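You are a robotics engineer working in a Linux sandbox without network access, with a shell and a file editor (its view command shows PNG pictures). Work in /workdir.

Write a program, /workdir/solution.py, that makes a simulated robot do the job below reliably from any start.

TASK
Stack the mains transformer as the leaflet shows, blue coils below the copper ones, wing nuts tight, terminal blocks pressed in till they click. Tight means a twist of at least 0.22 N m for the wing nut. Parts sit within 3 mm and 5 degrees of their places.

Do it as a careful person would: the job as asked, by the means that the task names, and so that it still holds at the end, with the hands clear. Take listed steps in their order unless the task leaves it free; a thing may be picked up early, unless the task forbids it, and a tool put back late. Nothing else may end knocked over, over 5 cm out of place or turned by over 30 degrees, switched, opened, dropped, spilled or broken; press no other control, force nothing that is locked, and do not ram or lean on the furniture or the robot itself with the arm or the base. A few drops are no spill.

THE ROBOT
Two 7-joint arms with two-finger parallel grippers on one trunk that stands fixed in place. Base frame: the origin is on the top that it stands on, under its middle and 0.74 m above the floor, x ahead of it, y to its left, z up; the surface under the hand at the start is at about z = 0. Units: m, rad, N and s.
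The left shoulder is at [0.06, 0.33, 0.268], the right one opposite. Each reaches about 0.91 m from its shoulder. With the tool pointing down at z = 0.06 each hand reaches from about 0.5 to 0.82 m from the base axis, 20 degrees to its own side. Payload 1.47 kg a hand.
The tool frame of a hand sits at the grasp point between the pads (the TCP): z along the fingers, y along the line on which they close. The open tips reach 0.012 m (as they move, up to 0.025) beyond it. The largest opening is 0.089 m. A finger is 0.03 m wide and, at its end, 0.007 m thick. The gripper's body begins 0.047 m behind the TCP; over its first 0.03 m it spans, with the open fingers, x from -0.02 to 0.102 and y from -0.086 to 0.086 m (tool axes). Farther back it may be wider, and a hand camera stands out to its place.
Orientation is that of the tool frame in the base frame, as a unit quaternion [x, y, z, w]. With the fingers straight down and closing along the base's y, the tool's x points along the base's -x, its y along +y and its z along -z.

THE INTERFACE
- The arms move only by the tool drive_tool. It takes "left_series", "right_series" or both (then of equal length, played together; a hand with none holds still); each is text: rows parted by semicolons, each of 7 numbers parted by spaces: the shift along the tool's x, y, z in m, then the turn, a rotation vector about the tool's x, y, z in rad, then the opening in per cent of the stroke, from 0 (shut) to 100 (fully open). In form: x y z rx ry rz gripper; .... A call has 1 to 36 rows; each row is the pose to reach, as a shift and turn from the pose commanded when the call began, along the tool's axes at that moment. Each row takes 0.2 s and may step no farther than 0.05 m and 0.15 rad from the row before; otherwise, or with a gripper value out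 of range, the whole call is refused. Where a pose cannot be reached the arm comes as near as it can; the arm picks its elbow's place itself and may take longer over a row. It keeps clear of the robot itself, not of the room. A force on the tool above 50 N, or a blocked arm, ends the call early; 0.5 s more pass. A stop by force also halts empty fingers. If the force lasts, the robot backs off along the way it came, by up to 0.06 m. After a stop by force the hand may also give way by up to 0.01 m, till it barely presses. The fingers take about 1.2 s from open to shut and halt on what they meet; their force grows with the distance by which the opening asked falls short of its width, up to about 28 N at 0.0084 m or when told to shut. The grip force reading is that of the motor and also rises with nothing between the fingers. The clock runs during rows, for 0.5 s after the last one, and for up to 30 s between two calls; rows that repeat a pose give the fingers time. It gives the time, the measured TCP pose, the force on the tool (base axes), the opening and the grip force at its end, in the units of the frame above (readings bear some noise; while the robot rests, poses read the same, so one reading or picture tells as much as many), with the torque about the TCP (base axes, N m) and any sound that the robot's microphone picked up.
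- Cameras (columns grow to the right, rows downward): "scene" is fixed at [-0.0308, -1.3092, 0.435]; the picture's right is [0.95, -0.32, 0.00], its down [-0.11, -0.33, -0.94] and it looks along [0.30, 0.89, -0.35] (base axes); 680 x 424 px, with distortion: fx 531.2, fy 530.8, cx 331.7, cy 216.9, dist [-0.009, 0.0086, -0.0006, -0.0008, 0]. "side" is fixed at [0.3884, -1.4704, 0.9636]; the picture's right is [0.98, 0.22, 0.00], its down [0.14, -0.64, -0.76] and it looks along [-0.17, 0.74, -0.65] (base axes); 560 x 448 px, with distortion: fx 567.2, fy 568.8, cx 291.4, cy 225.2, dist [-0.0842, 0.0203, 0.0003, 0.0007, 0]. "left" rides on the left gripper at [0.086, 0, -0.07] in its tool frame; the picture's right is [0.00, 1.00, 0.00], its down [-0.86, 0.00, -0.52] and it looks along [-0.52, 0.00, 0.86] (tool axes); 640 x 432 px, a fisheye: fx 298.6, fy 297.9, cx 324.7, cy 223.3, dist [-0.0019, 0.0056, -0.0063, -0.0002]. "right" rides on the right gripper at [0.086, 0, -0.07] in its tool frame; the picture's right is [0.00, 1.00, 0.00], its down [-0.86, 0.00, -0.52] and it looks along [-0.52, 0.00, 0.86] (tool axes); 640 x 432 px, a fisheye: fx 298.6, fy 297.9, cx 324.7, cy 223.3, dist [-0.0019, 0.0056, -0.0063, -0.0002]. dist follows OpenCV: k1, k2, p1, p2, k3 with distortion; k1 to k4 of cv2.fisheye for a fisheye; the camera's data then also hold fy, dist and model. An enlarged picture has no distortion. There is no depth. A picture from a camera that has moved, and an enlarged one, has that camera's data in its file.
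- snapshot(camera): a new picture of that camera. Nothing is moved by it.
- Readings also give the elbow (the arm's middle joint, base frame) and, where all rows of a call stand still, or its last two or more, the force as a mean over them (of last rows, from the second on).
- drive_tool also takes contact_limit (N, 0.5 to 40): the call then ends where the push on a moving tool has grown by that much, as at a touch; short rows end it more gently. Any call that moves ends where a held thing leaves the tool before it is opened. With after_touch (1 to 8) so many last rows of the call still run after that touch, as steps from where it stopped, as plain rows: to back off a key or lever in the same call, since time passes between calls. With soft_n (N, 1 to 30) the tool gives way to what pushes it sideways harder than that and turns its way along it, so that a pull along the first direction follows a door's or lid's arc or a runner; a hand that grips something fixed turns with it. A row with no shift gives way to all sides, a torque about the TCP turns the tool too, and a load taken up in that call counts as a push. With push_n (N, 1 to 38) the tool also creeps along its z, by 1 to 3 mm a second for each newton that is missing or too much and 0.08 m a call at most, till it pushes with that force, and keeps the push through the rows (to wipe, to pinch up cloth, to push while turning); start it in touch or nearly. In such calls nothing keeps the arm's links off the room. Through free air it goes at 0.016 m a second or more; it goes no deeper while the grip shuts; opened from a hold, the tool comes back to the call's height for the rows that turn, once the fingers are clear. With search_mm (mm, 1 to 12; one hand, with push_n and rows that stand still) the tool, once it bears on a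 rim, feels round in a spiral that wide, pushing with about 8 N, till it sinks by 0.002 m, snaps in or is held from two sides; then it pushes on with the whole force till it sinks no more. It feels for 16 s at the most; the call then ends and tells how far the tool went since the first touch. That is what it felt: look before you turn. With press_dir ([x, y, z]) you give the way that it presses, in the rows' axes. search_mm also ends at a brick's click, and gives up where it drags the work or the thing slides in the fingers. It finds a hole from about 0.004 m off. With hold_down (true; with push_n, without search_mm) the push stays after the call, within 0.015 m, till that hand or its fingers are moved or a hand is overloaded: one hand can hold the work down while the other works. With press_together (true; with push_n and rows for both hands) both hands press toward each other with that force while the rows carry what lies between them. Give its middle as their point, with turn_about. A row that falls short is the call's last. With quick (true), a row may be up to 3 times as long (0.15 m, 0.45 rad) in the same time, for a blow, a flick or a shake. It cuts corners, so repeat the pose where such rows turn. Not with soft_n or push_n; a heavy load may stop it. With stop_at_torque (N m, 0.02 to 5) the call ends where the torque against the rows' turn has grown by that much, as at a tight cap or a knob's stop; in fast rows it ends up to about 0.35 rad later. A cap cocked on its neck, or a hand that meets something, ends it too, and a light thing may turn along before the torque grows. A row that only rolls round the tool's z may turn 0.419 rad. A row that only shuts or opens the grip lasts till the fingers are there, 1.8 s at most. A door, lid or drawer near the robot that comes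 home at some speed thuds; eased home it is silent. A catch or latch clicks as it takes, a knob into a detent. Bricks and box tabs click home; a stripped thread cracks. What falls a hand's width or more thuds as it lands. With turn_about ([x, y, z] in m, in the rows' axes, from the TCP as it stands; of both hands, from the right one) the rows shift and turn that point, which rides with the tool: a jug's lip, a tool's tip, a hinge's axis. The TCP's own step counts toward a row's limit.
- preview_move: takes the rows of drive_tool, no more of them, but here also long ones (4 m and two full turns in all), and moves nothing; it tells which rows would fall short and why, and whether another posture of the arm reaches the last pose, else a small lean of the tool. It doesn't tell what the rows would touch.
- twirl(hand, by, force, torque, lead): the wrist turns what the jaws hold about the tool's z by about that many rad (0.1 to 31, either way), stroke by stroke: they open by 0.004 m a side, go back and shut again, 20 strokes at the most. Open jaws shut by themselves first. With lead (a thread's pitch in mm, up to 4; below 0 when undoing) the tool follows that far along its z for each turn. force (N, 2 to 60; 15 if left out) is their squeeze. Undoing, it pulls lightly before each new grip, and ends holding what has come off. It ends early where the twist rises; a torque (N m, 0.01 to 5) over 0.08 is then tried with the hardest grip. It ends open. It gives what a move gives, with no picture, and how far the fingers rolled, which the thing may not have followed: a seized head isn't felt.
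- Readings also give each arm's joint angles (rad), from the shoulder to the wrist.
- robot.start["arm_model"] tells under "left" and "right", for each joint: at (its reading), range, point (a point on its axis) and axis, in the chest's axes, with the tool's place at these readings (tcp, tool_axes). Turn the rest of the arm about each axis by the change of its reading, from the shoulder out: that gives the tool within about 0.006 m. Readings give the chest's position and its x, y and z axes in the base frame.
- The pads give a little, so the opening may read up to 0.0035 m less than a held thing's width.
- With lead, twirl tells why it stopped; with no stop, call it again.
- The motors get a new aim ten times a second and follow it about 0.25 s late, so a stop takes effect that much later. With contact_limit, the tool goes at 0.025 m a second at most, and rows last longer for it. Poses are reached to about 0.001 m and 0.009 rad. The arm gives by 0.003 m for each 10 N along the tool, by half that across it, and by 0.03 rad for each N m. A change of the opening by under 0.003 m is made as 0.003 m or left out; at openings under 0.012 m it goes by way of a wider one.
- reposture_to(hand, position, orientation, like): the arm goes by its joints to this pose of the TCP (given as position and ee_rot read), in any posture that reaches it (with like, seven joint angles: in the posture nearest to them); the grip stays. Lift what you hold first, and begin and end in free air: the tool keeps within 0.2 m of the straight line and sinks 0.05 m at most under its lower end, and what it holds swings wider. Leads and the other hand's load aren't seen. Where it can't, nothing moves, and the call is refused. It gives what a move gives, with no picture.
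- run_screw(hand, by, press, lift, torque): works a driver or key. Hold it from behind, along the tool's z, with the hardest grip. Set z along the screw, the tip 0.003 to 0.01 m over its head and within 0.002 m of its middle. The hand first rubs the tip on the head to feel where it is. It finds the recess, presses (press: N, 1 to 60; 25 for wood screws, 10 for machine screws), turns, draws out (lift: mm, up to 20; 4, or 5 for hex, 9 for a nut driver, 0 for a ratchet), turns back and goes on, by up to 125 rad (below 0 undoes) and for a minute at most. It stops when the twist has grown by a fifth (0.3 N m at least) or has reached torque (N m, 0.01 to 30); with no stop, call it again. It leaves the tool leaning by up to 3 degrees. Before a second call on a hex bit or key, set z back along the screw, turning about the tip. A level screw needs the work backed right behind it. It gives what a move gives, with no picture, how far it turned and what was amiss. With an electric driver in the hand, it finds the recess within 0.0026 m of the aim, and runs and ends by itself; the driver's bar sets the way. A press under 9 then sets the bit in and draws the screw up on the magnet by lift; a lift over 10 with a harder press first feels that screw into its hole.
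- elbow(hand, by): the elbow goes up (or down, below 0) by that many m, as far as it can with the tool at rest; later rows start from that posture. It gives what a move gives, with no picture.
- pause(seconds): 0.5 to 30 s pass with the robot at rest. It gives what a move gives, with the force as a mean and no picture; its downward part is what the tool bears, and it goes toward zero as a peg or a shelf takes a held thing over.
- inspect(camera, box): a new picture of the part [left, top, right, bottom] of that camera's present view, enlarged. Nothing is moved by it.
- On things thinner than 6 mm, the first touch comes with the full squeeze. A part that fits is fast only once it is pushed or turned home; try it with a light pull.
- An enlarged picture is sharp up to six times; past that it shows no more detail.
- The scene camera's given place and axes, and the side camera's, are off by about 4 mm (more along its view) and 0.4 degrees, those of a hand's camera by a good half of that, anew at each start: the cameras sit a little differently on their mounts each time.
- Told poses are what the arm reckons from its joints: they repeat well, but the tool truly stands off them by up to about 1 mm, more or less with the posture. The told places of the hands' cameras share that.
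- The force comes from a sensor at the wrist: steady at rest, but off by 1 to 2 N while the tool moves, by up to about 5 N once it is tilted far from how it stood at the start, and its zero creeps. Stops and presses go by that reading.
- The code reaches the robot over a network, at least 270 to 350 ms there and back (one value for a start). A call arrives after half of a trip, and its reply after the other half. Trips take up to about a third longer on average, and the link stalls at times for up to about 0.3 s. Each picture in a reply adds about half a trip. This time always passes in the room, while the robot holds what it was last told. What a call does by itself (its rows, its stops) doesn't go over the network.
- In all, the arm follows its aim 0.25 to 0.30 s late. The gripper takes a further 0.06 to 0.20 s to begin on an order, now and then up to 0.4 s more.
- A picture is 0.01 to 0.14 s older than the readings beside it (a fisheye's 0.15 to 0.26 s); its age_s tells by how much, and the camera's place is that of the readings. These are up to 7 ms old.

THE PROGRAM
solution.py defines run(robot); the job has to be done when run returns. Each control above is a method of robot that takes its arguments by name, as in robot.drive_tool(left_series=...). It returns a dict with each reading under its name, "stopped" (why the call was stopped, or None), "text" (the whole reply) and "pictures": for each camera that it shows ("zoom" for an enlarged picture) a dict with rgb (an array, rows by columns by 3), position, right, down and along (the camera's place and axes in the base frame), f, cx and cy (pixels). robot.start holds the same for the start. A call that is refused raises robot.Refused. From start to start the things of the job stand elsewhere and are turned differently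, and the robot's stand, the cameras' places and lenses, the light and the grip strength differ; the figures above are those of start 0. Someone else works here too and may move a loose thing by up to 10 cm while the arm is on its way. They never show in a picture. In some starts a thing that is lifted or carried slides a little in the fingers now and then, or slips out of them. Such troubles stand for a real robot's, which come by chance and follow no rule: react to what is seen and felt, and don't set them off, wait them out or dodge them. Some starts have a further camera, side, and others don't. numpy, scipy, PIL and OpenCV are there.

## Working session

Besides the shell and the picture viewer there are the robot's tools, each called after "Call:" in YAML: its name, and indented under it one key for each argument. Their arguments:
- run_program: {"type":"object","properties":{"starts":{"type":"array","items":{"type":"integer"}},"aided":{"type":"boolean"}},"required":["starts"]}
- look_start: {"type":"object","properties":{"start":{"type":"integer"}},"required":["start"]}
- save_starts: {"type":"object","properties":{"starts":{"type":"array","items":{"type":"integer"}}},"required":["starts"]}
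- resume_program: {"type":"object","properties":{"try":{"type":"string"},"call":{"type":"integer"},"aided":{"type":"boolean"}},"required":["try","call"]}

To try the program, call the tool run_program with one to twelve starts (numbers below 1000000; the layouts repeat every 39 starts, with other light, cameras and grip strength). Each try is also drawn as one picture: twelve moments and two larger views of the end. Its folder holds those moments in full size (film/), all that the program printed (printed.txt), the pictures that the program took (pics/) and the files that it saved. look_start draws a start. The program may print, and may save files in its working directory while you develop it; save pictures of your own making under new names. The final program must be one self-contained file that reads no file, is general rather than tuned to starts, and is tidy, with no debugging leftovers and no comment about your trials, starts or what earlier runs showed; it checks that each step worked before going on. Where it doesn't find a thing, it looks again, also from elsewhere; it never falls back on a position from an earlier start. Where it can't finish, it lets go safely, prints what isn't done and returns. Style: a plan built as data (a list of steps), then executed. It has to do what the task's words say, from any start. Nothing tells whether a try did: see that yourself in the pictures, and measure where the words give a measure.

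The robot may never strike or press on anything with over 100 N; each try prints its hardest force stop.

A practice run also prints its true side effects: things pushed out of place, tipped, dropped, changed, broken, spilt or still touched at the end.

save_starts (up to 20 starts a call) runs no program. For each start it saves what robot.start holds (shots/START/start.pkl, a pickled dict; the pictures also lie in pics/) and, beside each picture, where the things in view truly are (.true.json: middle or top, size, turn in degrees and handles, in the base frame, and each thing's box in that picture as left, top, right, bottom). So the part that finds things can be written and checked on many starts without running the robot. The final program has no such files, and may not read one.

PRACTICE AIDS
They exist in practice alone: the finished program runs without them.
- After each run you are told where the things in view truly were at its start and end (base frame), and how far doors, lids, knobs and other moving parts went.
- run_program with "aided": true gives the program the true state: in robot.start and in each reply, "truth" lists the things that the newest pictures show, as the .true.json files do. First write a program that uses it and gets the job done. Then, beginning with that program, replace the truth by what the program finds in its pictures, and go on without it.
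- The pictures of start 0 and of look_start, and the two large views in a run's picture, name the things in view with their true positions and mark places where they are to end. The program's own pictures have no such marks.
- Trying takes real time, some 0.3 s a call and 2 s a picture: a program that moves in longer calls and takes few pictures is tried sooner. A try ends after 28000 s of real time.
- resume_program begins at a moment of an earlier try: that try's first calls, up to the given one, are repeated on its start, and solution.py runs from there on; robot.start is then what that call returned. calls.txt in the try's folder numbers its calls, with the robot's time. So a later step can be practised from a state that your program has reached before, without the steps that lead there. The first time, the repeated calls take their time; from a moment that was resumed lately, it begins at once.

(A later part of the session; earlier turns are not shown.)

```bash
cd /workdir; cat src/a_geometry.py src/b_shapes.py
```

```text
"""Stacks the mains transformer as its leaflet shows.

The hand cameras survey the bench and every thing is found by fitting a wire model to the
pictures. PLAN lists the leaflet's steps. Each part is looked at again just before it is taken,
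measured in the fingers above its seat, lowered under force control and checked in its place.
A part that lies on its side, or that no hand can take straight to its seat, is first set down
on a free spot. Lengths are in metres; part drawings are written in millimetres.
"""
import contextlib
import functools
import itertools
import math
from dataclasses import dataclass, field, replace

import cv2
import numpy as np
from scipy import fft
from scipy.spatial.transform import Rotation

MM = 0.001
X, Y, Z = 0, 1, 2
QUARTER = math.pi / 2
UP = np.array([0.0, 0.0, 1.0])


class Trouble(Exception):
    """A step did not work out."""


class Replan(Trouble):
    """The part is not where the plan had it; nothing has gone wrong yet."""


class Lost(Trouble):
    """The part has left the fingers, or is not where it was."""


class OutOfReach(Trouble):
    """An arm did not get to a pose."""


class Blocked(Trouble):
    """An arm met something on its way."""


class GiveUp(Trouble):
    """There is nothing left to try."""


# ---------------------------------------------------------------- poses (4 x 4 matrices)

def shift(x=0.0, y=0.0, z=0.0):
    pose = np.eye(4)
    pose[:3, 3] = x, y, z
    return pose


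def turn(axis, angle):
    pose = np.eye(4)
    i, j = (axis + 1) % 3, (axis + 2) % 3
    pose[i, i] = pose[j, j] = math.cos(angle)
    pose[j, i] = math.sin(angle)
    pose[i, j] = -pose[j, i]
    return pose


def make_pose(rotation, position):
    pose = shift(*position)
    pose[:3, :3] = rotation
    return pose


def inverse(pose):
    return make_pose(pose[:3, :3].T, -pose[:3, :3].T @ pose[:3, 3])


def to_world(pose, points):
    return points @ pose[:3, :3].T + pose[:3, 3]


def to_local(pose, points):
    return (points - pose[:3, 3]) @ pose[:3, :3]


def from_twist(twist):
    return make_pose(Rotation.from_rotvec(twist[3:]).as_matrix(), twist[:3])


def to_twist(pose):
    return np.concatenate([pose[:3, 3], Rotation.from_matrix(pose[:3, :3]).as_rotvec()])


def raised(poses, height, way=UP):
    poses = np.array(poses)
    poses[..., :3, 3] += height * way
    return poses


def way_up(tools):
    """The steepest direction in which the pads can slide off what lies between them."""
    closing = tools[..., :3, Y]
    return unit(UP - closing * closing[..., Z:])


def tipped_up(pose, up):
    """The pose, turned the shortest way so that its own direction up points upward."""
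    tip = Rotation.align_vectors([UP], [pose[:3, :3] @ up])[0].as_matrix()
    return make_pose(tip @ pose[:3, :3], pose[:3, 3])


def angle_between(a, b):
    return math.acos(np.clip((np.sum(a[:3, :3] * b[:3, :3]) - 1) / 2, -1, 1))


def gap_between(a, b):
    return float(np.hypot(*(a[:2, 3] - b[:2, 3])))


def unit(vectors):
    return vectors / np.maximum(np.linalg.norm(vectors, axis=-1, keepdims=True), 1e-12)


def wrapped(angle):
    return (angle + math.pi) % (2 * math.pi) - math.pi


def tool_pose(position, heading, lean=0.0):
    """Fingers down with the camera toward heading; a lean above 0 raises the camera's side."""
    return shift(*position) @ turn(Z, heading) @ turn(X, math.pi) @ turn(Y, lean)


# ---------------------------------------------------------------- drawings of the things

def line(start, end, pitch):
    """Edge samples (point, direction) that keep off the corners."""
    start, end = np.array(start, float), np.array(end, float)
    length = np.linalg.norm(end - start)
    inset = min(0.2, 3.5 / length)
    steps = np.linspace(inset, 1 - inset, max(2, round(length / pitch)))[:, None]
    return np.hstack([(start + steps * (end - start)) * MM, 0 * steps + (end - start) / length])


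def chain(corners, pitch):
    return np.vstack([line(a, b, pitch) for a, b in zip(corners, corners[1:])])


def oblong(x, y, z, length, width, pitch):
    signs = ((1, 1), (-1, 1), (-1, -1), (1, -1), (1, 1))
    return chain([(x + i * length / 2, y + j * width / 2, z) for i, j in signs], pitch)


def uprights(x, low, high, length, width, pitch):
    corners = [(x + i * length / 2, j * width / 2) for i in (1, -1) for j in (1, -1)]
    return np.vstack([line((*corner, low), (*corner, high), pitch) for corner in corners])


def cuboid(length, width, height, pitch):
    return np.vstack([oblong(0, 0, height / 2, length, width, pitch),
                      oblong(0, 0, -height / 2, length, width, pitch),
                      uprights(0, -height / 2, height / 2, length, width, pitch)])


def circle(x, y, z, radius, count, axis=Z):
    angles = np.linspace(0, 2 * math.pi, count, endpoint=False)
    spokes = np.roll(np.stack([0 * angles, np.cos(angles), np.sin(angles)], 1), axis, 1)
    return np.hstack([((x, y, z) + radius * spokes) * MM, np.cross(np.eye(3)[axis], spokes)])


def box(x, y, z, length, width, height):
    """A solid: middle, half sizes, and whether it is a cylinder about z."""
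    return (*(MM * np.array([x, y, z, length / 2, width / 2, height / 2])), 0)


def drum(x, y, z, diameter, height):
    return (*box(x, y, z, diameter, diameter, height)[:6], 1)


def square_ring(height):
    return ([box(s * 18.82, 0, 0, 12.35, 50, height) for s in (1, -1)]
            + [box(0, s * 18.82, 0, 50, 12.35, height) for s in (1, -1)])


def symmetries(count, flips=False, axis=Z):
    turns = [turn(axis, 2 * math.pi * k / count) for k in range(count)]
    return turns + ([t @ turn((axis + 1) % 3, math.pi) for t in turns] if flips else [])


@dataclass
class Rest:
    """A way in which a thing lies on a level top, and the face that it then shows from above."""
    pose: np.ndarray
    level: float
    period: float
    face: list
    stands: bool


def rest(height, level, period, face, tip=np.eye(4), stands=True):
    return Rest(raised(tip, height * MM), level * MM, period, np.array(face, float) * MM, stands)


@dataclass
class Shape:
    solids: list
    edges: list = field(default_factory=list)
    colour: str = "grey"
    rests: list = field(default_factory=list)
    rods: list = field(default_factory=list)        # cylinders about z: x, y, low, high, radius
    alike: list = field(default_factory=list)       # turns after which it is the same
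    similar: list = field(default_factory=list)     # turns after which it is easily taken for the same
    marks: list = field(default_factory=list)       # points that tell its sides apart, and whether they are plain
    spins: bool = False                             # whether it fits its seat at any heading
    grips: list = field(default_factory=list)       # closing axis, width, points for the pads to cover
    dip: float = 0.0                                # how far the tips may reach below its underside
    least_cover: float = 0.12                       # the least share of those points that holds it
    holder: str = ""                                # what it lies on when it is laid out
    crisp: float = 0.85                             # how much of its outline shows in a good picture

    def __post_init__(self):
        self.solids = np.array(self.solids)
        self.edges = np.vstack([np.zeros((0, 6)), *self.edges])
        corners = abs(self.solids[:, :3]) + self.solids[:, 3:6]
        self.half_sizes, self.radius = corners.max(0), float(np.linalg.norm(corners, axis=1).max())

    def outline(self, eye):
        """The edge samples, with the sides of the cylinders as seen from eye."""
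        samples = [self.edges]
        for x, y, low, high, radius in self.rods:
            away = np.array([x, y]) - eye[:2] / MM
            sine = min(radius / max(np.linalg.norm(away), 1e-6), 0.9)
            ahead = unit(away)
            across = np.array([-ahead[1], ahead[0]]) * math.sqrt(1 - sine * sine)
            for side in (across, -across):
                foot = (x, y) + radius * (side - sine * ahead)
                samples.append(line((*foot, low), (*foot, high), max(1.2, (high - low) / 14)))
        return np.vstack(samples)


def grip(axis, width, spread, height=0.0):
    """A pair of faces to pinch; the pads should cover the box of half sizes spread at that height."""
    patch = np.array(list(itertools.product(np.linspace(-1, 1, 5), repeat=3))) * spread + (0, 0, height)
    return np.array(axis, float), width * MM, np.unique(patch, axis=0) * MM


def round_grips(width, length, height):
    axis, width, patch = grip((1, 0, 0), width, (0, width / 8, length / 2), height)
    return [(to_world(same, axis), width, to_world(same, patch)) for same in symmetries(24)[:12]]


def square_grips(height):
    return [grip((1, 0, 0), 50, (0, 12, height / 2)), grip((0, 1, 0), 50, (12, 0, height / 2))]


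def wing_tips(roll):
    """A pinch on a nut's wing tips, with the closing axis at an angle to the wings."""
    tips = np.array(list(itertools.product((19, -19), (-1.5, 0, 1.5), (3.5, 5, 6.5)))) * MM
    return turn(Z, roll)[:3, X], 38.8 * MM * math.cos(roll) + 2.6 * MM * abs(math.sin(roll)), tips


def spots(*pairs):
    """The given points of a face with their mirror images."""
    return [(i * x, j * y) for x, y in pairs for i in (1, -1) for j in (1, -1)]


PLATE_TOP, LEG_TOP, COLLAR_TOP, STUD_TOP, BAR_TOP = 34.0, 103.0, 33.0, 150.0, 135.0
LEG, STUD, SOCKET = 38.0, 81.0, 21.0
BOARD_TOP = 10 * MM
ON_SIDE, ON_END, UPSIDE_DOWN = turn(X, QUARTER), turn(Y, QUARTER), turn(X, math.pi)
RING_FACE = spots((19, 19), (19, 6), (6, 19))
WING = [(8.0, -7.65), (16.9, -2.85), (18.95, 5.0), (16.0, 10.3), (11.2, 8.55), (7.7, 2.2)]
WING_DOWN = math.radians(18.3)      # a nut on its side rolls this far, onto a wing
LEAFLET_SLOPE = turn(Y, -math.radians(62))


def coil(colour):
    edges = [oblong(0, 0, z, side, side, 3) for z in (14, -14) for side in (50, 25.3)]
    edges += [oblong(0, 0, z, 50, 50, 6) for z in (12, -12)]
    rests = [rest(14, 28, QUARTER, RING_FACE), rest(25, 50, math.pi, [], ON_SIDE, stands=False)]
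    return Shape(square_ring(28), edges, colour, rests, alike=symmetries(4, True), grips=square_grips(20))


SHAPES = {
    "core": Shape(
        [box(0, 0, 3.5, 194, 84, 7), box(0, 0, 20, 124, 30, 26), box(0, 0, 33, 132, 54, 2)]
        + [solid for s in (1, -1) for solid in (box(s * LEG, 0, 68.5, 24, 24, 69), drum(s * STUD, 0, 20, 18, 26),
                                               drum(s * STUD, 0, 91.5, 8, 117))],
        [oblong(0, 0, 6.7, 194, 84, 7), oblong(0, 0, PLATE_TOP, 131.6, 53.6, 4)]
        + [edge for s in (1, -1) for edge in (oblong(s * LEG, 0, LEG_TOP, 23.4, 23.4, 2.5),
                                              uprights(s * LEG, 36, 101, 23.7, 23.7, 8),
                                              oblong(s * LEG, 0, PLATE_TOP, 24, 24, 5),
                                              circle(s * STUD, 0, 32.6, 8.7, 14),
                                              circle(s * STUD, 0, STUD_TOP, 3, 16))],
        "brown", [rest(0, PLATE_TOP, math.pi, spots((5, 5), (5, 20), (16, 12), (30, 21), (58, 21)))],
        rods=[(s * STUD, 0, low, high, 3.9) for s in (1, -1) for low, high in ((40, 128), (130, 149))],
        alike=symmetries(2)),
    "leaflet": Shape([box(152, 0, -50, 304, 420, 100)], [oblong(152, 0, 0, 304, 420, 8)],
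                     rests=[rest(1, 0, 2 * math.pi, [], LEAFLET_SLOPE)]),
    "board": Shape(
        [box(0, 0, 5, 180, 190, 10)]
        + [solid for s in (1, -1) for solid in (box(s * 60, -65, 14, 17, 41, 8), drum(s * 60, 65, 20, 8, 20))],
        [oblong(0, 0, 10, 180, 190, 7)] + [oblong(0, s * 35, 10, 20, 6, 2) for s in (1, -1)],
        "wood", [rest(0, 10, math.pi, spots((20, 10), (70, 10), (20, 80), (80, 85)))], alike=symmetries(1)),
    "pedestal": Shape([box(0, 0, 4, 70, 70, 8), box(0, 0, 8.5, 38, 38, 17)]),
    "blocks": Shape([box(s * 55, 0, 6, 12, 48, 12) for s in (1, -1)]),
    "robot": Shape([drum(60, s * 330, 150, 130, 300) for s in (1, -1)]
                   + [box(-10, 0, 58, 190, 70, 116)] + [drum(30 - z / 4, 0, z, 52, 60) for z in range(140, 700, 60)]),
    "parked arm": Shape([drum(0, 0, 400, 230, 520)]),
    "room": Shape([box(300, 0, -50, 3000, 3000, 100), box(1300, 0, 500, 1000, 3000, 1000)]
                  + [box(x, s * 1080, z / 2, length, 1000, z) for s in (1, -1)
                     for x, length, z in ((300, 1000, 70), (720, 400, 280))]),
    "spacer": Shape(
        square_ring(6), [oblong(0, 0, z, side, side, 3) for z in (3, -3) for side in (50, 25.3)],
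        "red", [rest(3, 6, QUARTER, RING_FACE)], alike=symmetries(4, True), grips=square_grips(6),
        dip=1.5 * MM, holder="pedestal"),
    "blue coil": coil("blue"),
    "copper coil": coil("copper"),
    "yoke": Shape(
        [box(0, 0, 0, 100, 24, 24)], [cuboid(99.7, 23.7, 23.7, 3)],
        "grey", [rest(12, 24, math.pi, spots((10, 6), (25, 6), (42, 6))), rest(50, 100, QUARTER, [], ON_END, False)],
        alike=symmetries(4, True, X),
        grips=[grip((0, 1, 0), 24, (12, 0, 7)), grip((0, 0, 1), 24, (12, 7, 0))]),
    "bar": Shape(
        [box(0, 0, 0, 194, 30, 8)],
        [oblong(0, 0, z, 194, 30, 4) for z in (4, -4)]
        + [circle(s * x, 0, z, radius, count) for s in (1, -1) for z in (4, -4)
           for x, radius, count in ((STUD, 4.5, 20), (SOCKET - 7, 2.05, 10), (SOCKET + 7, 2.05, 10))],
        "grey", [rest(4, 8, math.pi, spots((5, 8), (45, 8), (70, 8)))], alike=symmetries(2, True),
        grips=[grip((0, 1, 0), 30, (12, 0, 4))], dip=2 * MM, holder="blocks"),
    "sleeve": Shape(
        [drum(0, 0, 0, 15, 93)], [circle(0, 0, s * z, radius, 20) for s in (1, -1) for radius, z in ((7, 47), (4.65, 46.3))],
        "grey", [rest(47, 94, 0, spots((4.3, 4.3))), rest(7.5, 7.5, math.pi, spots((2, 12), (2, 36)), ON_SIDE, False)],
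        rods=[(0, 0, -46.5, 46.5, 7.4)], alike=symmetries(24, True), crisp=0.75,
        grips=round_grips(15, 14, 39) + round_grips(15, 14, -39)),
    "washer": Shape(
        [drum(0, 0, 0, 24, 3)], [circle(0, 0, z, radius, count) for z in (1.5, -1.5)
                                 for radius, count in ((11.6, 32), (4.6, 20))],
        "grey", [rest(1.5, 3, 0, spots((6, 6)))], alike=symmetries(24, True),
        grips=round_grips(24, 3, 0), dip=3 * MM),
    "nut": Shape(
        [drum(0, 0, -4.85, 16, 11.3)] + [solid for s in (1, -1) for solid in (
            box(s * 12.3, 0, -0.3, 8.6, 3.2, 5), box(s * 14.3, 0, 4.5, 7.6, 3.2, 8))],
        [chain([(s * x, y, z) for x, z in WING], 1.4) for s in (1, -1) for y in (1.5, -1.5)]
        + [circle(0, 0, z, radius, round(2.8 * radius))
           for z, radius in ((-10.5, 7.7), (-10.5, 5.3), (-9.85, 8.05), (0.8, 7.4), (0.8, 4.3))],
        "grey", [rest(8, 9.6, 2 * math.pi, [(s * 14, -y) for s in (1, -1) for y in (0, 5)], ON_SIDE @ turn(Z, roll))
                 for roll in (0, WING_DOWN, -WING_DOWN)]
        + [rest(10.5, 11.3, math.pi, spots((4, 4))), rest(10.3, 20.8, math.pi, [], UPSIDE_DOWN, False)],
        rods=[(0, 0, -9.85, 0.3, 8.05)], alike=symmetries(2), spins=True, dip=5 * MM, least_cover=0.2, crisp=0.7,
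        similar=[turn(Z, count * WING_DOWN) for count in (1, -1, 2, -2)],
        grips=[wing_tips(roll) for roll in (0, WING_DOWN, -WING_DOWN)]),
    "terminal": Shape(
        [box(0, 0, 0, 28, 18, 16)] + [drum(s * 7, 0, -11.5, 3.8, 7) for s in (1, -1)],
        [cuboid(27.7, 17.8, 16.1, 1.8)] + [circle(s * 7, 0, 9.2, 3.05, 12) for s in (1, -1)]
        + [circle(s * 7, 9.15, -0.5, 2.15, 12, Y) for s in (1, -1)],
        "green", [rest(9, 18, 2 * math.pi, spots((2, 5), (11, 5)), ON_SIDE),
                  rest(9, 18, 0, [], inverse(ON_SIDE)), rest(8, 16, 0, [], stands=False),
                  rest(9, 17, 0, [], UPSIDE_DOWN, False),
                  *(rest(14, 28, 0, [], tip, False) for tip in (ON_END, inverse(ON_END)))],
        rods=[(s * 7, 0, -14, -8, 1.9) for s in (1, -1)], alike=symmetries(1), similar=symmetries(4, True, X)[1:],
        marks=[(s * x, y, z, plain) for s in (1, -1) for x, y, z, plain in (
            (7, 0, 9.3, False), (7, 9.2, -0.5, False), (7, -9.2, -0.5, True), (9.4, 0, -8.2, True))],
        grips=[grip((1, 0, 0), 28, (0, 7, 5), 1.5), grip((0, 1, 0), 18, (12, 0, 4), 1.5)], dip=2.5 * MM, crisp=0.75),
}


@dataclass(eq=False)
class Thing:
    kind: str
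    pose: np.ndarray
    score: float = 0.0      # how well the pictures bore it out

    @property
    def shape(self):
        return SHAPES[self.kind]


def undersides(shape, standing=False):
    """The shape's resting poses, one for each side that it can lie on."""
    poses = [lying.pose @ same for lying in shape.rests if lying.stands or not standing for same in shape.alike]
    return list({tuple(np.round(pose[2], 4) + 0.0): pose for pose in poses[::-1]}.values())


def underside_of(shape, pose):
    return max(undersides(shape), key=lambda side: side[2, :3] @ pose[2, :3])


def floor_of(shape, pose):
    """The height of what the thing rests on."""
    return pose[2, 3] - underside_of(shape, pose)[2, 3]


def lowest_of(shape, pose):
    return to_world(pose, shape.outline(np.ones(3))[:, :3])[:, Z].min()


def slant_of(shape, pose):
    """How far the thing is tipped out of its nearest rest."""
    return math.acos(min(underside_of(shape, pose)[2, :3] @ pose[2, :3], 1))


def levelled(shape, pose, floor):
    """The nearest pose in which the thing rests on the floor."""
    side = underside_of(shape, pose)
    return raised(tipped_up(pose, side[2, :3]), floor + side[2, 3] - pose[2, 3])


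def similar_poses(shape, pose):
    """The pose, and the rests on the same floor that it could be mistaken for or could roll into."""
    others = [pose @ other for other in shape.similar]
    return [pose] + [levelled(shape, other, floor_of(shape, pose)) for other in others if slant_of(shape, other) < 0.05]


def distance_to(solids, points):
    """Signed distance of points to the nearest of the solids, all in the solids' frame."""
    offset = abs(points[..., None, :] - solids[:, :3])
    over = offset - solids[:, 3:6]
    is_round = solids[:, 6] > 0
    over[..., 0] = np.where(is_round, np.hypot(offset[..., 0], offset[..., 1]) - solids[:, 3], over[..., 0])
    over[..., 1] = np.where(is_round, -1.0, over[..., 1])
    return (np.linalg.norm(np.maximum(over, 0), axis=-1) + np.minimum(over.max(-1), 0)).min(-1)


def hidden_by(solids, eye, points, skin):
    """Whether the sight line from eye to each point passes a solid thinned by skin."""
    origin = eye - solids[:, :3]
    ray = (points - eye)[:, None, :] + 1e-12
    half = np.maximum(solids[:, 3:6] - skin, 1e-5)
    one, other = (-half - origin) / ray, (half - origin) / ray
    enter, leave = np.minimum(one, other).max(-1), np.maximum(one, other).min(-1)
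    a = (ray[..., :2] ** 2).sum(-1)
    b = (ray[..., :2] * origin[:, :2]).sum(-1)
    root = b * b - a * ((origin[:, :2] ** 2).sum(-1) - half[:, 0] ** 2)
    chord = np.sqrt(np.maximum(root, 0))
    is_round = solids[:, 6] > 0
    enter = np.where(is_round, np.maximum(enter, (-b - chord) / a), enter)
    leave = np.where(is_round, np.minimum(leave, (-b + chord) / a), leave)
    return (np.maximum(enter, 0) < np.minimum(leave, 1)).any(1)


def tip_reach(opening):
    """How far the finger tips stand beyond the TCP; the linkage swings them out as they close."""
    return math.sqrt(0.055 ** 2 - (opening / 2 - 0.0089) ** 2) - 0.0297


def hand_solids(opening):
    """Fingers and body in the tool frame, as far as they hide things from the hand's camera."""
    y, z = opening / 2 / MM, tip_reach(opening) / MM + 4
    solids, link = [box(0, 0, -95, 42, 108, 110)], max(y - 8, min(y, 8))
    for s in (1, -1):
        solids += [box(0, s * (y + 3.5), z - 23.5, 32, 7, 47), box(0, s * (y + 7), z - 36, 22, 14, 38),
                   box(0, s * (link + 22), z - 70, 30, 44, 56)]
    return np.array(solids)
```

```bash
cd /workdir; cat src/c_vision.py
```

```text
# ---------------------------------------------------------------- pictures and model fitting

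EDGE_FLOOR = 3.0                    # grey levels a pixel at which an edge counts by half
ON_TOP = np.array([5 * MM, 5 * MM, 0.05 * MM, 0.001, 0.001, 0.2])
LOOSE = np.array([5 * MM, 5 * MM, 3 * MM, 0.2, 0.2, 0.2])
CORNERS = np.array(list(itertools.product((-1, 1), repeat=3)))
AS_GRIPPED = np.array([1 * MM, 0.4 * MM, 0.15 * MM, 0.008, 0.008, 0.008])
# How a load may have moved between the pads, the likeliest first: the spans to sweep, and the play then left.
SLIDES = [((0, 0, 12 * MM, 0, 0, 0), (0.3 * MM, 0.4 * MM, 2 * MM, 0.008, 0.008, 0.008)),
          ((9 * MM, 0, 12 * MM, 0, 0, 0), (2 * MM, 0.4 * MM, 2 * MM, 0.008, 0.008, 0.008)),
          ((12 * MM, 0, 12 * MM, 0, 0.36, 0), (2 * MM, 0.4 * MM, 2 * MM, 0.012, 0.08, 0.012))]
MOUNT_PLAY = np.array([2.5 * MM] * 3 + [0.004] * 3)


def sample(image, pixels):
    flat = pixels.reshape(-1, 2).astype(np.float32)
    padded = np.pad(flat, ((0, -len(flat) % 1024), (0, 0))).reshape(-1, 1024, 2)
    values = cv2.remap(image, padded, None, cv2.INTER_LINEAR)
    return values.reshape(-1, image.shape[2])[:len(flat)].reshape(*pixels.shape[:-1], -1)


def edge_field(image, blur):
    """Edge strength (0 to 1) times the cosine and sine of twice the edge's direction."""
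    smooth = cv2.GaussianBlur(image, (0, 0), blur)
    gx, gy = (cv2.Sobel(smooth, cv2.CV_32F, *order) * (max(blur, 1.0) / 8) for order in ((1, 0), (0, 1)))
    xx, yy, xy = (gx * gx).mean(2), (gy * gy).mean(2), (gx * gy).mean(2)
    return np.dstack([yy - xx, -2 * xy]) / (xx + yy + EDGE_FLOOR ** 2)[..., None]


def doubled(directions):
    x, y = directions[..., 0], directions[..., 1]
    return np.stack([x * x - y * y, 2 * x * y], -1)


def colour_match(image, colour):
    """How well white-balanced pixels fit a named colour, from 0 to 1."""
    red, green, blue = np.moveaxis(np.log(image + 4), -1, 0)
    warm, leafy = red - blue, green - (red + blue) / 2
    margin = {
        "red": lambda: np.minimum(red - green - 0.45, -leafy - 0.15),
        "blue": lambda: np.minimum(-warm - 0.6, blue - green - 0.35),
        "green": lambda: leafy - 0.3,
        "wood": lambda: np.minimum(warm - 0.25, leafy + 0.05),
        "brown": lambda: np.minimum(warm - 0.25, leafy + 0.12),
        "copper": lambda: np.maximum(np.minimum(0.35 - np.hypot(warm - 0.08, 2 * leafy), green - 4.75),
                                     np.minimum(warm - 1.0, leafy + 0.15)),
        "grey": lambda: 0.35 - np.hypot(warm, 2 * leafy),
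    }[colour]()
    return np.clip(0.5 + margin / 0.2, 0, 1)


class Picture:
    """A picture of a hand's camera. The hand holds the correction of the camera's mount."""

    def __init__(self, data, hand):
        self.data, self.hand = data, hand
        self.tool, self.opening = hand.pose, hand.opening
        self.image = data["rgb"].astype(np.float32)
        axes = Rotation.from_matrix(np.stack([data["right"], data["down"], data["along"]], 1)).as_matrix()
        self.told_mount = inverse(self.tool) @ make_pose(axes, data["position"])
        self.cache = {}

    @property
    def camera(self):
        return self.tool @ self.hand.mount_error @ self.told_mount

    def project(self, points):
        data = self.data
        local = to_local(self.camera, points)
        if data.get("model") == "fisheye":
            off_axis = np.maximum(np.hypot(local[..., 0], local[..., 1]), 1e-9)
            angle = np.minimum(np.arctan2(off_axis, local[..., 2]), 1.3)
            scale = angle * np.polyval([*data["dist"][::-1], 1], angle ** 2) / off_axis
        else:
            scale = 1 / np.maximum(local[..., 2], 1e-3)
        return local[..., :2] * scale[..., None] * (data["f"], data.get("fy", data["f"])) + (data["cx"], data["cy"])

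    def inside(self, pixels):
        height, width = self.image.shape[:2]
        within = (pixels > 3).all(-1) & (pixels < (width - 4, height - 4)).all(-1)
        if self.data.get("model") == "fisheye":
            within &= np.linalg.norm(pixels - (self.data["cx"], self.data["cy"]), axis=-1) < self.data["f"]
        return within

    def footprint(self):
        """The part of the bench (x, y from and to) that the picture shows well."""
        ticks = np.arange(-0.4, 0.41, 0.02)
        points = np.array(list(itertools.product(ticks, ticks, [0.0]))) + self.camera[:3, 3] * (1, 1, 0)
        steep = unit(self.camera[:3, 3] - points)[:, 2] > 0.74
        points = points[self.inside(self.project(points)) & steep, :2]
        return np.concatenate([points.min(0, initial=9), points.max(0, initial=-9)])

    def pixel_size(self, point):
        return np.linalg.norm(point - self.camera[:3, 3]) / self.data["f"]

    def directions(self, points, tangents):
        pixels = self.project(points)
        return pixels, unit(self.project(points + 1e-4 * tangents) - pixels)

    def filtered(self, function, blur):
        blur = 0.7 * 1.5 ** max(0, round(math.log(max(blur, 0.7) / 0.7, 1.5)))
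        if (function, blur) not in self.cache:
            self.cache[function, blur] = function(self.image, blur)
        return self.cache[function, blur]

    def balanced(self, pixels, blur=0.0):
        """Colours at the pixels, with the cast of the picture's grey parts taken out."""
        if "cast" not in self.cache:
            colours = self.image[::4, ::4].reshape(-1, 3) + 1
            grey = colours[(colours.max(1) < 1.35 * colours.min(1)) & (colours.min(1) > 40)]
            self.cache["cast"] = np.median(grey / grey.mean(1, keepdims=True), 0) if len(grey) > 500 else 1
        image = self.filtered(blurred, blur) if blur else self.image
        return (sample(image, pixels) / self.cache["cast"]).astype(np.float32)

    def unhidden(self, points, others):
        eye = self.camera[:3, 3]
        sights = unit(points - eye)
        free = self.inside(self.project(points))
        free &= ~hidden_by(hand_solids(self.opening), to_local(self.tool, eye), to_local(self.tool, points), -0.8 * MM)
        for thing in others:
            pose = self.tool @ self.hand.in_hand if thing is self.hand.load else thing.pose
            offset = pose[:3, 3] - eye
            near = free & (offset @ offset - (sights @ offset) ** 2 < (thing.shape.radius + 2 * MM) ** 2)
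            if near.any():
                free[near] = ~hidden_by(thing.shape.solids, to_local(pose, eye), to_local(pose, points[near]), -0.8 * MM)
        return free

    def shows(self, thing, others):
        """Whether the thing is in plain view, and not far off."""
        points = to_world(thing.pose, thing.shape.edges[:, :3])
        steep = unit(self.camera[:3, 3] - thing.pose[:3, 3])[2] > 0.74
        return steep and self.unhidden(points, [other for other in others if other.shape.edges.size]).mean() > 0.7

    def explained(self, things):
        """A mask of the pixels that the hand and the things take up; of a board, only its rim."""
        mask = np.zeros(self.image.shape[:2], np.uint8)
        grid = np.array(list(itertools.product((-1, -0.5, 0, 0.5, 1), repeat=3)))
        solids = [(hand_solids(self.opening), self.tool)]
        for thing in things:
            if thing.kind == "board":
                rim = self.project(to_world(thing.pose, thing.shape.edges[:, :3]))
                for column, row in np.clip(rim, -99, 999).astype(int).tolist():
                    cv2.circle(mask, (column, row), 3, 1, -1)
            elif thing.kind not in ("pedestal", "blocks"):
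                solids.append((thing.shape.solids, thing.pose))
        for solid, pose in [(solid, pose) for group, pose in solids for solid in group]:
            points = to_world(pose, solid[:3] + grid * (solid[3:6] + 2 * MM))
            points = points[(points[:, 2] > -5 * MM) & (points[:, 2] < self.camera[2, 3] - 0.02)]
            if len(points):
                cv2.fillConvexPoly(mask, cv2.convexHull(np.clip(self.project(points), -999, 1999).astype(np.int32)), 1)
        return mask[..., None].astype(np.float32)

    def off_known_edges(self, things, width):
        """A mask that leaves out the edges of the things."""
        mask = np.ones(self.image.shape[:2], np.uint8)
        for thing in things:
            edges = self.visible_edges(thing.shape, thing.pose, [other for other in things if other is not thing])
            strokes = [self.project(to_world(thing.pose, edges[:, :3] + ahead * edges[:, 3:])) for ahead in (-width, width)]
            cv2.polylines(mask, np.stack(strokes, 1).astype(np.int32), False, 0,
                          max(1, round(width / self.pixel_size(thing.pose[:3, 3]))))
        return mask[..., None].astype(np.float32)

    def visible_edges(self, shape, pose, others):
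        eye = to_local(pose, self.camera[:3, 3])
        edges = shape.outline(eye)
        edges = edges[~hidden_by(shape.solids, eye, edges[:, :3], 0.45 * MM)]
        return edges[self.unhidden(to_world(pose, edges[:, :3]), others)]


def blurred(image, blur):
    return cv2.GaussianBlur(image, (0, 0), blur)


def nearest_edges(picture, points, tangents, reach):
    """For each model sample: the edge found across it, the way across, and whether there is one."""
    pixels, along = picture.directions(points, tangents)
    across = along[:, ::-1] * (-1, 1)
    span = max(1.5, reach / picture.pixel_size(points.mean(0)))
    step = max(0.5, span / 8)
    offsets = np.arange(-math.ceil(span / step) - 2, math.ceil(span / step) + 3) * step
    grid = (pixels[:, None, None] + offsets[:, None, None] * across[:, None, None]
            + np.arange(-2, 3)[:, None] * max(1.0, step) * along[:, None, None])
    profile = sample(picture.filtered(blurred, step), grid).mean(2)
    slope = np.sqrt(((profile[:, 2:] - profile[:, :-2]) ** 2).mean(2))
    before, peak, after = slope[:, :-2], slope[:, 1:-1], slope[:, 2:]
    offsets = offsets[2:-2]
    merit = ((peak >= before) & (peak > after)) * peak / (peak + 12) * np.exp(-0.7 * (offsets / span) ** 2)
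    best = (np.arange(len(points)), merit.argmax(1))
    fine = 0.5 * (before - after)[best] / np.minimum((before - 2 * peak + after)[best], -1e-6)
    found = (merit[best] > 0) & (peak[best] > 2.0)
    return pixels + across * (offsets[best[1]] + step * np.clip(fine, -1, 1))[:, None], across, found


def edge_equations(picture, shape, pose, others, reach):
    """Distances (m) from the model's edges to the seen ones, their points, and their gradients."""
    edges = picture.visible_edges(shape, pose, others)
    if len(edges) < 6:
        return np.zeros(0), np.zeros((0, 3)), np.zeros((0, 3))
    points = to_world(pose, edges[:, :3])
    seen, across, found = nearest_edges(picture, points, edges[:, 3:] @ pose[:3, :3].T, reach)
    pixels = picture.project(points)
    gradient = np.stack([((picture.project(points + 1e-5 * e) - pixels) * across).sum(1) for e in np.eye(3)], 1) / 1e-5
    scale = np.linalg.norm(gradient, axis=1)
    return (((seen - pixels) * across).sum(1) / scale)[found], points[found], (gradient / scale[:, None])[found]


def twist_rows(frame, points, gradient):
    local = gradient @ frame[:3, :3]
    return np.hstack([local, np.cross(to_local(frame, points), local)])


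def refine(shape, pose, pictures, others, play=ON_TOP, axes=np.eye(3), reach=2 * MM, calibrate=False):
    """Moves the model onto the pictures' edges, within play along axes; may fit the mount too."""
    start = make_pose(axes, pose[:3, 3])
    hand = pictures[0].hand
    play = np.concatenate([play, MOUNT_PLAY if calibrate else np.full(6, 1e-9)])
    twist = np.concatenate([np.zeros(6), to_twist(hand.mount_error) if calibrate else np.zeros(6)])
    body = inverse(start) @ pose
    for stage in np.repeat(np.geomspace(reach, min(reach, 0.45 * MM), 4), 2):
        normal, pull = np.diag(play ** -2.0), -twist * play ** -2.0
        for picture in pictures:
            miss, points, gradient = edge_equations(picture, shape, pose, others, stage)
            rows = np.hstack([twist_rows(make_pose(axes, pose[:3, 3]), points, gradient),
                              -twist_rows(picture.tool, points, gradient)])
            noise = max(stage / 3, 0.4 * picture.pixel_size(pose[:3, 3]))
            weights = 0.25 / (noise ** 2 + miss ** 2)
            normal += rows.T @ (rows * weights[:, None])
            pull += rows.T @ (miss * weights)
        twist += play * np.linalg.solve(normal * np.outer(play, play), pull * play)
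        pose = start @ from_twist(twist[:6]) @ body
        if calibrate:
            hand.mount_error = from_twist(twist[6:])
    return pose


def wrong_marks(shape, pose, picture, others):
    """For each mark in plain view, whether it is as green as the middle of its face and should not be, or the reverse."""
    marks = np.array(shape.marks).reshape(-1, 4)
    points, middles = to_world(pose, marks[:, :3] * MM), to_world(pose, marks[:, :3] * (0, MM, MM))
    facing = (unit(middles - pose[:3, 3]) * unit(picture.camera[:3, 3] - points)).sum(1) > 0.35
    at_mark, at_middle = np.log(picture.balanced(picture.project(np.array([points, middles]))) + 4) @ (-0.5, 1, -0.5)
    return ((at_mark > 0.55 * at_middle) != marks[:, 3])[facing & picture.unhidden(points, others)]


def support(shape, pose, pictures, others):
    """How much of the model's visible outline the pictures bear out; about 1 for a good fit."""
    votes, faults = [], []
    for picture in pictures:
        faults += list(wrong_marks(shape, pose, picture, others)) if shape.marks else []
        edges = picture.visible_edges(shape, pose, others)
        if len(edges):
            pixels, along = picture.directions(to_world(pose, edges[:, :3]), edges[:, 3:] @ pose[:3, :3].T)
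            strengths = picture.filtered(edge_field, 0.2 * MM / picture.pixel_size(pose[:3, 3]))
            votes += list((sample(strengths, pixels) * doubled(along)).sum(1))
    return float(np.sum(votes) / max(len(votes), 30) / shape.crisp - 0.4 * np.sum(faults) / max(len(faults), 4))


def sweep(shape, pose, pictures, others, spans, step, axes=np.eye(3)):
    """The best pose on a grid that runs over spans (three shifts, three turns) along axes."""
    steps = [step] * 3 + [min(1.2 * step / shape.radius, 0.12)] * 3
    ticks = [np.arange(-round(span / s), round(span / s) + 1) * s for span, s in zip(spans, steps)]
    shifts = np.array(list(itertools.product(*ticks[:3]))) @ axes.T
    best = (-1.0, pose)
    for angles in itertools.product(*ticks[3:]):
        turned = make_pose(Rotation.from_rotvec(axes @ angles).as_matrix() @ pose[:3, :3], pose[:3, 3])
        total, count = np.zeros(len(shifts)), 0
        for picture in pictures:
            edges = picture.visible_edges(shape, turned, others)
            edges = edges[::1 + len(edges) // 150]
            if len(edges):
                points = to_world(turned, edges[:, :3])
                along = picture.directions(points, edges[:, 3:] @ turned[:3, :3].T)[1]
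                strengths = picture.filtered(edge_field, 0.4 * step / picture.pixel_size(pose[:3, 3]))
                total += (sample(strengths, picture.project(points + shifts[:, None])) * doubled(along)).sum((1, 2))
                count += len(edges)
        scores = total / max(count, 30)
        if scores.max() > best[0]:
            best = (scores.max(), shift(*shifts[scores.argmax()]) @ turned)
    return best[1]


def fit_mount(thing, pictures, others):
    """Fits the thing and the camera's mount together, starting from where each view alone puts the thing."""
    shape, hand, rows, sides = thing.shape, pictures[0].hand, [np.eye(6)[2:] * [[9], [0.1], [0.1], [0.1]]], [np.zeros(4)]
    hand.mount_error = np.eye(4)
    for picture in pictures:
        pose = sweep(shape, thing.pose, [picture], others, (16 * MM, 16 * MM, 0, 0, 0, 0.04), 2 * MM)
        pose = refine(shape, pose, [picture], others, reach=3 * MM)
        if support(shape, pose, [picture], others) > 0.5:
            sight = unit(pose[:3, 3] - picture.camera[:3, 3])
            across = np.eye(3) - np.outer(sight, sight)
            rows.append(across @ np.hstack([np.eye(3), -picture.tool[:3, :3]]))
            sides.append(across @ (pose - thing.pose)[:3, 3])
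    shifts = np.linalg.lstsq(np.vstack(rows), np.concatenate(sides), rcond=None)[0]
    hand.mount_error = shift(*shifts[3:])
    return refine(shape, shift(*shifts[:2]) @ thing.pose, pictures, others, reach=4 * MM, calibrate=True)


def axes_along(closing, way):
    """Axes with z along way, and y as near to the closing axis as can be."""
    across = unit(np.cross(closing, way))
    return np.stack([across, np.cross(way, across), way], 1)


def fit_load(shape, gripped, picture, others):
    """The pose of a part between the fingers, its support, and whether it has slid. One picture tells
    its distance poorly, so that is left as it was gripped unless a slide fits plainly better."""
    closing, sight = picture.tool[:3, Y], unit(gripped[:3, 3] - picture.camera[:3, 3])
    held = refine(shape, gripped, [picture], others, AS_GRIPPED, axes_along(closing, sight), reach=1.5 * MM)
    best, axes = (held, support(shape, held, [picture], others), False), axes_along(closing, way_up(picture.tool))
    for spans, play in SLIDES:
        if best[1] < 0.95:
            pose = sweep(shape, gripped, [picture], others, spans, 1.1 * MM, axes)
            pose = refine(shape, pose, [picture], others, np.array(play), axes, reach=1.5 * MM)
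            score = support(shape, pose, [picture], others)
            best = (pose, score, True) if score > best[1] + 0.13 else best
    return best


def face_colour(shape, lying, pose, pictures, others):
    """How well the colour of the thing's upper face fits."""
    points = to_world(pose @ inverse(lying.pose), np.c_[lying.face, np.full(len(lying.face), lying.level)])
    votes = [vote for picture in pictures for vote in
             colour_match(picture.balanced(picture.project(points)), shape.colour)[picture.unhidden(points, others)]]
    return float(np.mean(votes)) if votes else 0.0


def cast_edges(shape, pose, sight):
    """The edges that show along the line of sight: their points and directions in the base's axes."""
    eye = to_local(pose, pose[:3, 3] - sight)
    edges = shape.outline(eye)
    edges = edges[~hidden_by(shape.solids, eye, edges[:, :3], 0.45 * MM)]
    return to_world(pose, edges[:, :3]), edges[:, 3:] @ pose[:3, :3].T


def kernel_of(points, tangents, face, cell, half):
    """Edges and points of the thing's own colour, all in a plane, as a correlation kernel."""
    kernel = np.zeros((2 * half + 1, 2 * half + 1, 3), np.float32)
    columns, rows = np.rint(points / cell + half).astype(int).T
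    np.add.at(kernel[..., :2], (rows, columns), doubled(unit(tangents)) / len(rows))
    columns, rows = np.rint(face / cell + half).astype(int).T
    np.add.at(kernel[..., 2], (rows, columns), 0.5 / len(rows))
    return kernel


def face_template(shape, lying, heading, cell):
    points, tangents = cast_edges(shape, turn(Z, heading) @ lying.pose, np.array([0, 1e-3, -5]))
    level = (abs(points[:, 2] - lying.level) < 2.5 * MM) & (abs(tangents[:, 2]) < 0.5)
    half = math.ceil(np.linalg.norm(points[level, :2], axis=1).max() / cell) + 1
    return kernel_of(points[level, :2], tangents[level, :2], lying.face @ turn(Z, heading)[:2, :2].T, cell, half)


def layers_of(picture, plane, colour, trusted):
    """The picture laid out on a plane: the edges, where they are trusted, and the lack of the colour."""
    pixels = picture.project(plane)
    middle = plane[len(plane) // 2, plane.shape[1] // 2]
    blur = 0.4 * np.linalg.norm(plane[0, 1] - plane[0, 0]) / picture.pixel_size(middle)
    view = blurred(picture.balanced(pixels, blur * (blur > 1)), 0.5)
    layers = np.dstack([edge_field(view, 1.0) * sample(trusted, pixels), colour_match(view, colour) - 1])
    return np.where(picture.inside(pixels)[..., None], layers, (0, 0, -1)).astype(np.float32)


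def detect(kind, lying, floor, picture, area, others, count):
    """Likely poses of a kind lying on a floor, from its upper face; area is x, y from and to."""
    shape = SHAPES[kind]
    cell = float(np.clip(shape.radius / 25, 1.4 * MM, 3 * MM))
    margin = shape.radius + 2 * cell
    xs, ys = (np.arange(area[k] - margin, area[k + 2] + margin, cell) for k in (X, Y))
    plane = np.dstack([*np.meshgrid(xs, ys), np.full((len(ys), len(xs)), floor + lying.level)])
    layers = layers_of(picture, plane, shape.colour, 1 - picture.explained(others))
    best, headings = np.full(plane.shape[:2], -1.0), np.zeros(plane.shape[:2])
    for heading in np.arange(0, lying.period + 1e-6, min(2.2 * cell / shape.radius, 0.2)):
        kernel = face_template(shape, lying, heading, cell)
        scores = np.pad(cv2.matchTemplate(layers, kernel, cv2.TM_CCORR), len(kernel) // 2, constant_values=-1)
        headings[scores > best] = heading
        best = np.maximum(best, scores)
    best[(plane[..., :2] < area[:2]).any(2) | (plane[..., :2] > area[2:]).any(2)] = -1
    poses = []
    while len(poses) < count and best.max() > 0.15:
        peak = np.unravel_index(best.argmax(), best.shape)
        best[np.linalg.norm(plane - plane[peak], axis=2) < max(0.012, 0.3 * shape.radius)] = -1
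        pose = shift(*plane[peak][:2], floor) @ turn(Z, headings[peak]) @ lying.pose
        if all(distance_to(t.shape.solids, to_local(t.pose, pose[:3, 3])) > -1 * MM for t in others):
            poses.append(pose)
    return poses


@functools.cache
def all_tips(kind, spacing):
    """Turns that tip a kind in all ways that look different, its rests first."""
    shape, ups = SHAPES[kind], np.zeros((0, 3))
    turns = np.array(shape.alike + shape.similar * bool(shape.marks))[:, :3, :3]
    rests = [(lying.pose[2, :3], 0.1) for lying in shape.rests]
    for up, apart in rests + [(up, spacing) for up in unit(np.random.default_rng(0).normal(size=(2000, 3)))]:
        if (turns @ up @ ups.T).max(initial=0) < math.cos(apart):
            ups = np.vstack([ups, up])
    return [tipped_up(np.eye(4), up) for up in ups]


def body_template(shape, pose, sight, cell, half):
    """The whole thing, cast along the line of sight on the level of its middle."""
    cast = np.vstack([np.eye(2), -sight[:2] / sight[2]])
    points, tangents = cast_edges(shape, pose, sight)
    inner = (shape.solids[:, None, :3] + 0.6 * CORNERS * shape.solids[:, None, 3:6]).reshape(-1, 3)
    return kernel_of(points @ cast, tangents @ cast, to_world(pose, inner) @ cast, cell, half)


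def search(kind, pictures, middle, spans, others, grain=1.0):
    """Likely poses of a kind that may lie any way at all, within spans of a point; the best come first."""
    shape = SHAPES[kind]
    cell = grain * float(np.clip(shape.radius / 22, 1.3 * MM, 2.6 * MM))
    sights = [middle - picture.camera[:3, 3] for picture in pictures]
    half = math.ceil(shape.radius / cell / abs(unit(np.array(sights))[:, Z]).min()) + 1
    reach = math.ceil(spans[X] / cell)
    size = fft.next_fast_len(2 * (half + reach) + 1, True)
    ticks = (np.arange(size) - half - reach) * cell
    levels = np.arange(max(middle[Z] - spans[Z], 3 * MM), middle[Z] + spans[Z], 3.5 * cell)
    planes = np.stack(np.meshgrid(middle[X] + ticks, middle[Y] + ticks, levels), -1).transpose(2, 0, 1, 3)
    places = planes[:, half:half + 2 * reach + 1, half:half + 2 * reach + 1]
    gaps = np.array([places[..., Z], *(distance_to(t.shape.solids, to_local(t.pose, places)) for t in others)])
    bearers = [True, *(thing.kind not in ("robot", "leaflet") for thing in others)]
    borne = (gaps[bearers].min(0) < min(shape.radius, 55 * MM)) & (gaps.min(0) > -2 * cell)
    planes, places, borne = (each[borne.any((1, 2))] for each in (planes, places, borne))
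    spectra = []
    for picture in pictures:
        trusted = picture.off_known_edges(others, 2.5 * cell)
        spectra.append([layers_of(picture, plane, shape.colour, trusted)
                        * picture.unhidden(plane.reshape(-1, 3), others).reshape(size, size, 1) for plane in planes])
    spectra = fft.rfft2(np.concatenate(spectra, -1).transpose(0, 3, 1, 2))
    turns = [turn(Z, heading) @ tip for tip in all_tips(kind, 0.24 * grain ** 2)
             for heading in np.arange(0, 2 * math.pi, 2.5 * cell / shape.radius)]
    best, which = np.full(borne.shape, -1.0, np.float32), np.zeros(borne.shape, int)
    for k, pose in enumerate(turns):
        kernels = np.dstack([body_template(shape, pose, sight, cell, half) for sight in sights])
        product = np.einsum("lcyx,cyx->lyx", spectra, fft.rfft2(kernels.transpose(2, 0, 1), (size, size)).conj())
        scores = fft.irfft2(product, (size, size))[:, :2 * reach + 1, :2 * reach + 1] / len(pictures)
        better = (scores > best) & borne
        best[better], which[better] = scores[better], k
    while best.max() > 0:
        peak = np.unravel_index(best.argmax(), best.shape)
        best[np.linalg.norm(places - places[peak], axis=-1) < spans[X] / 6] = -1
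        yield shift(*places[peak]) @ turns[which[peak]]
```

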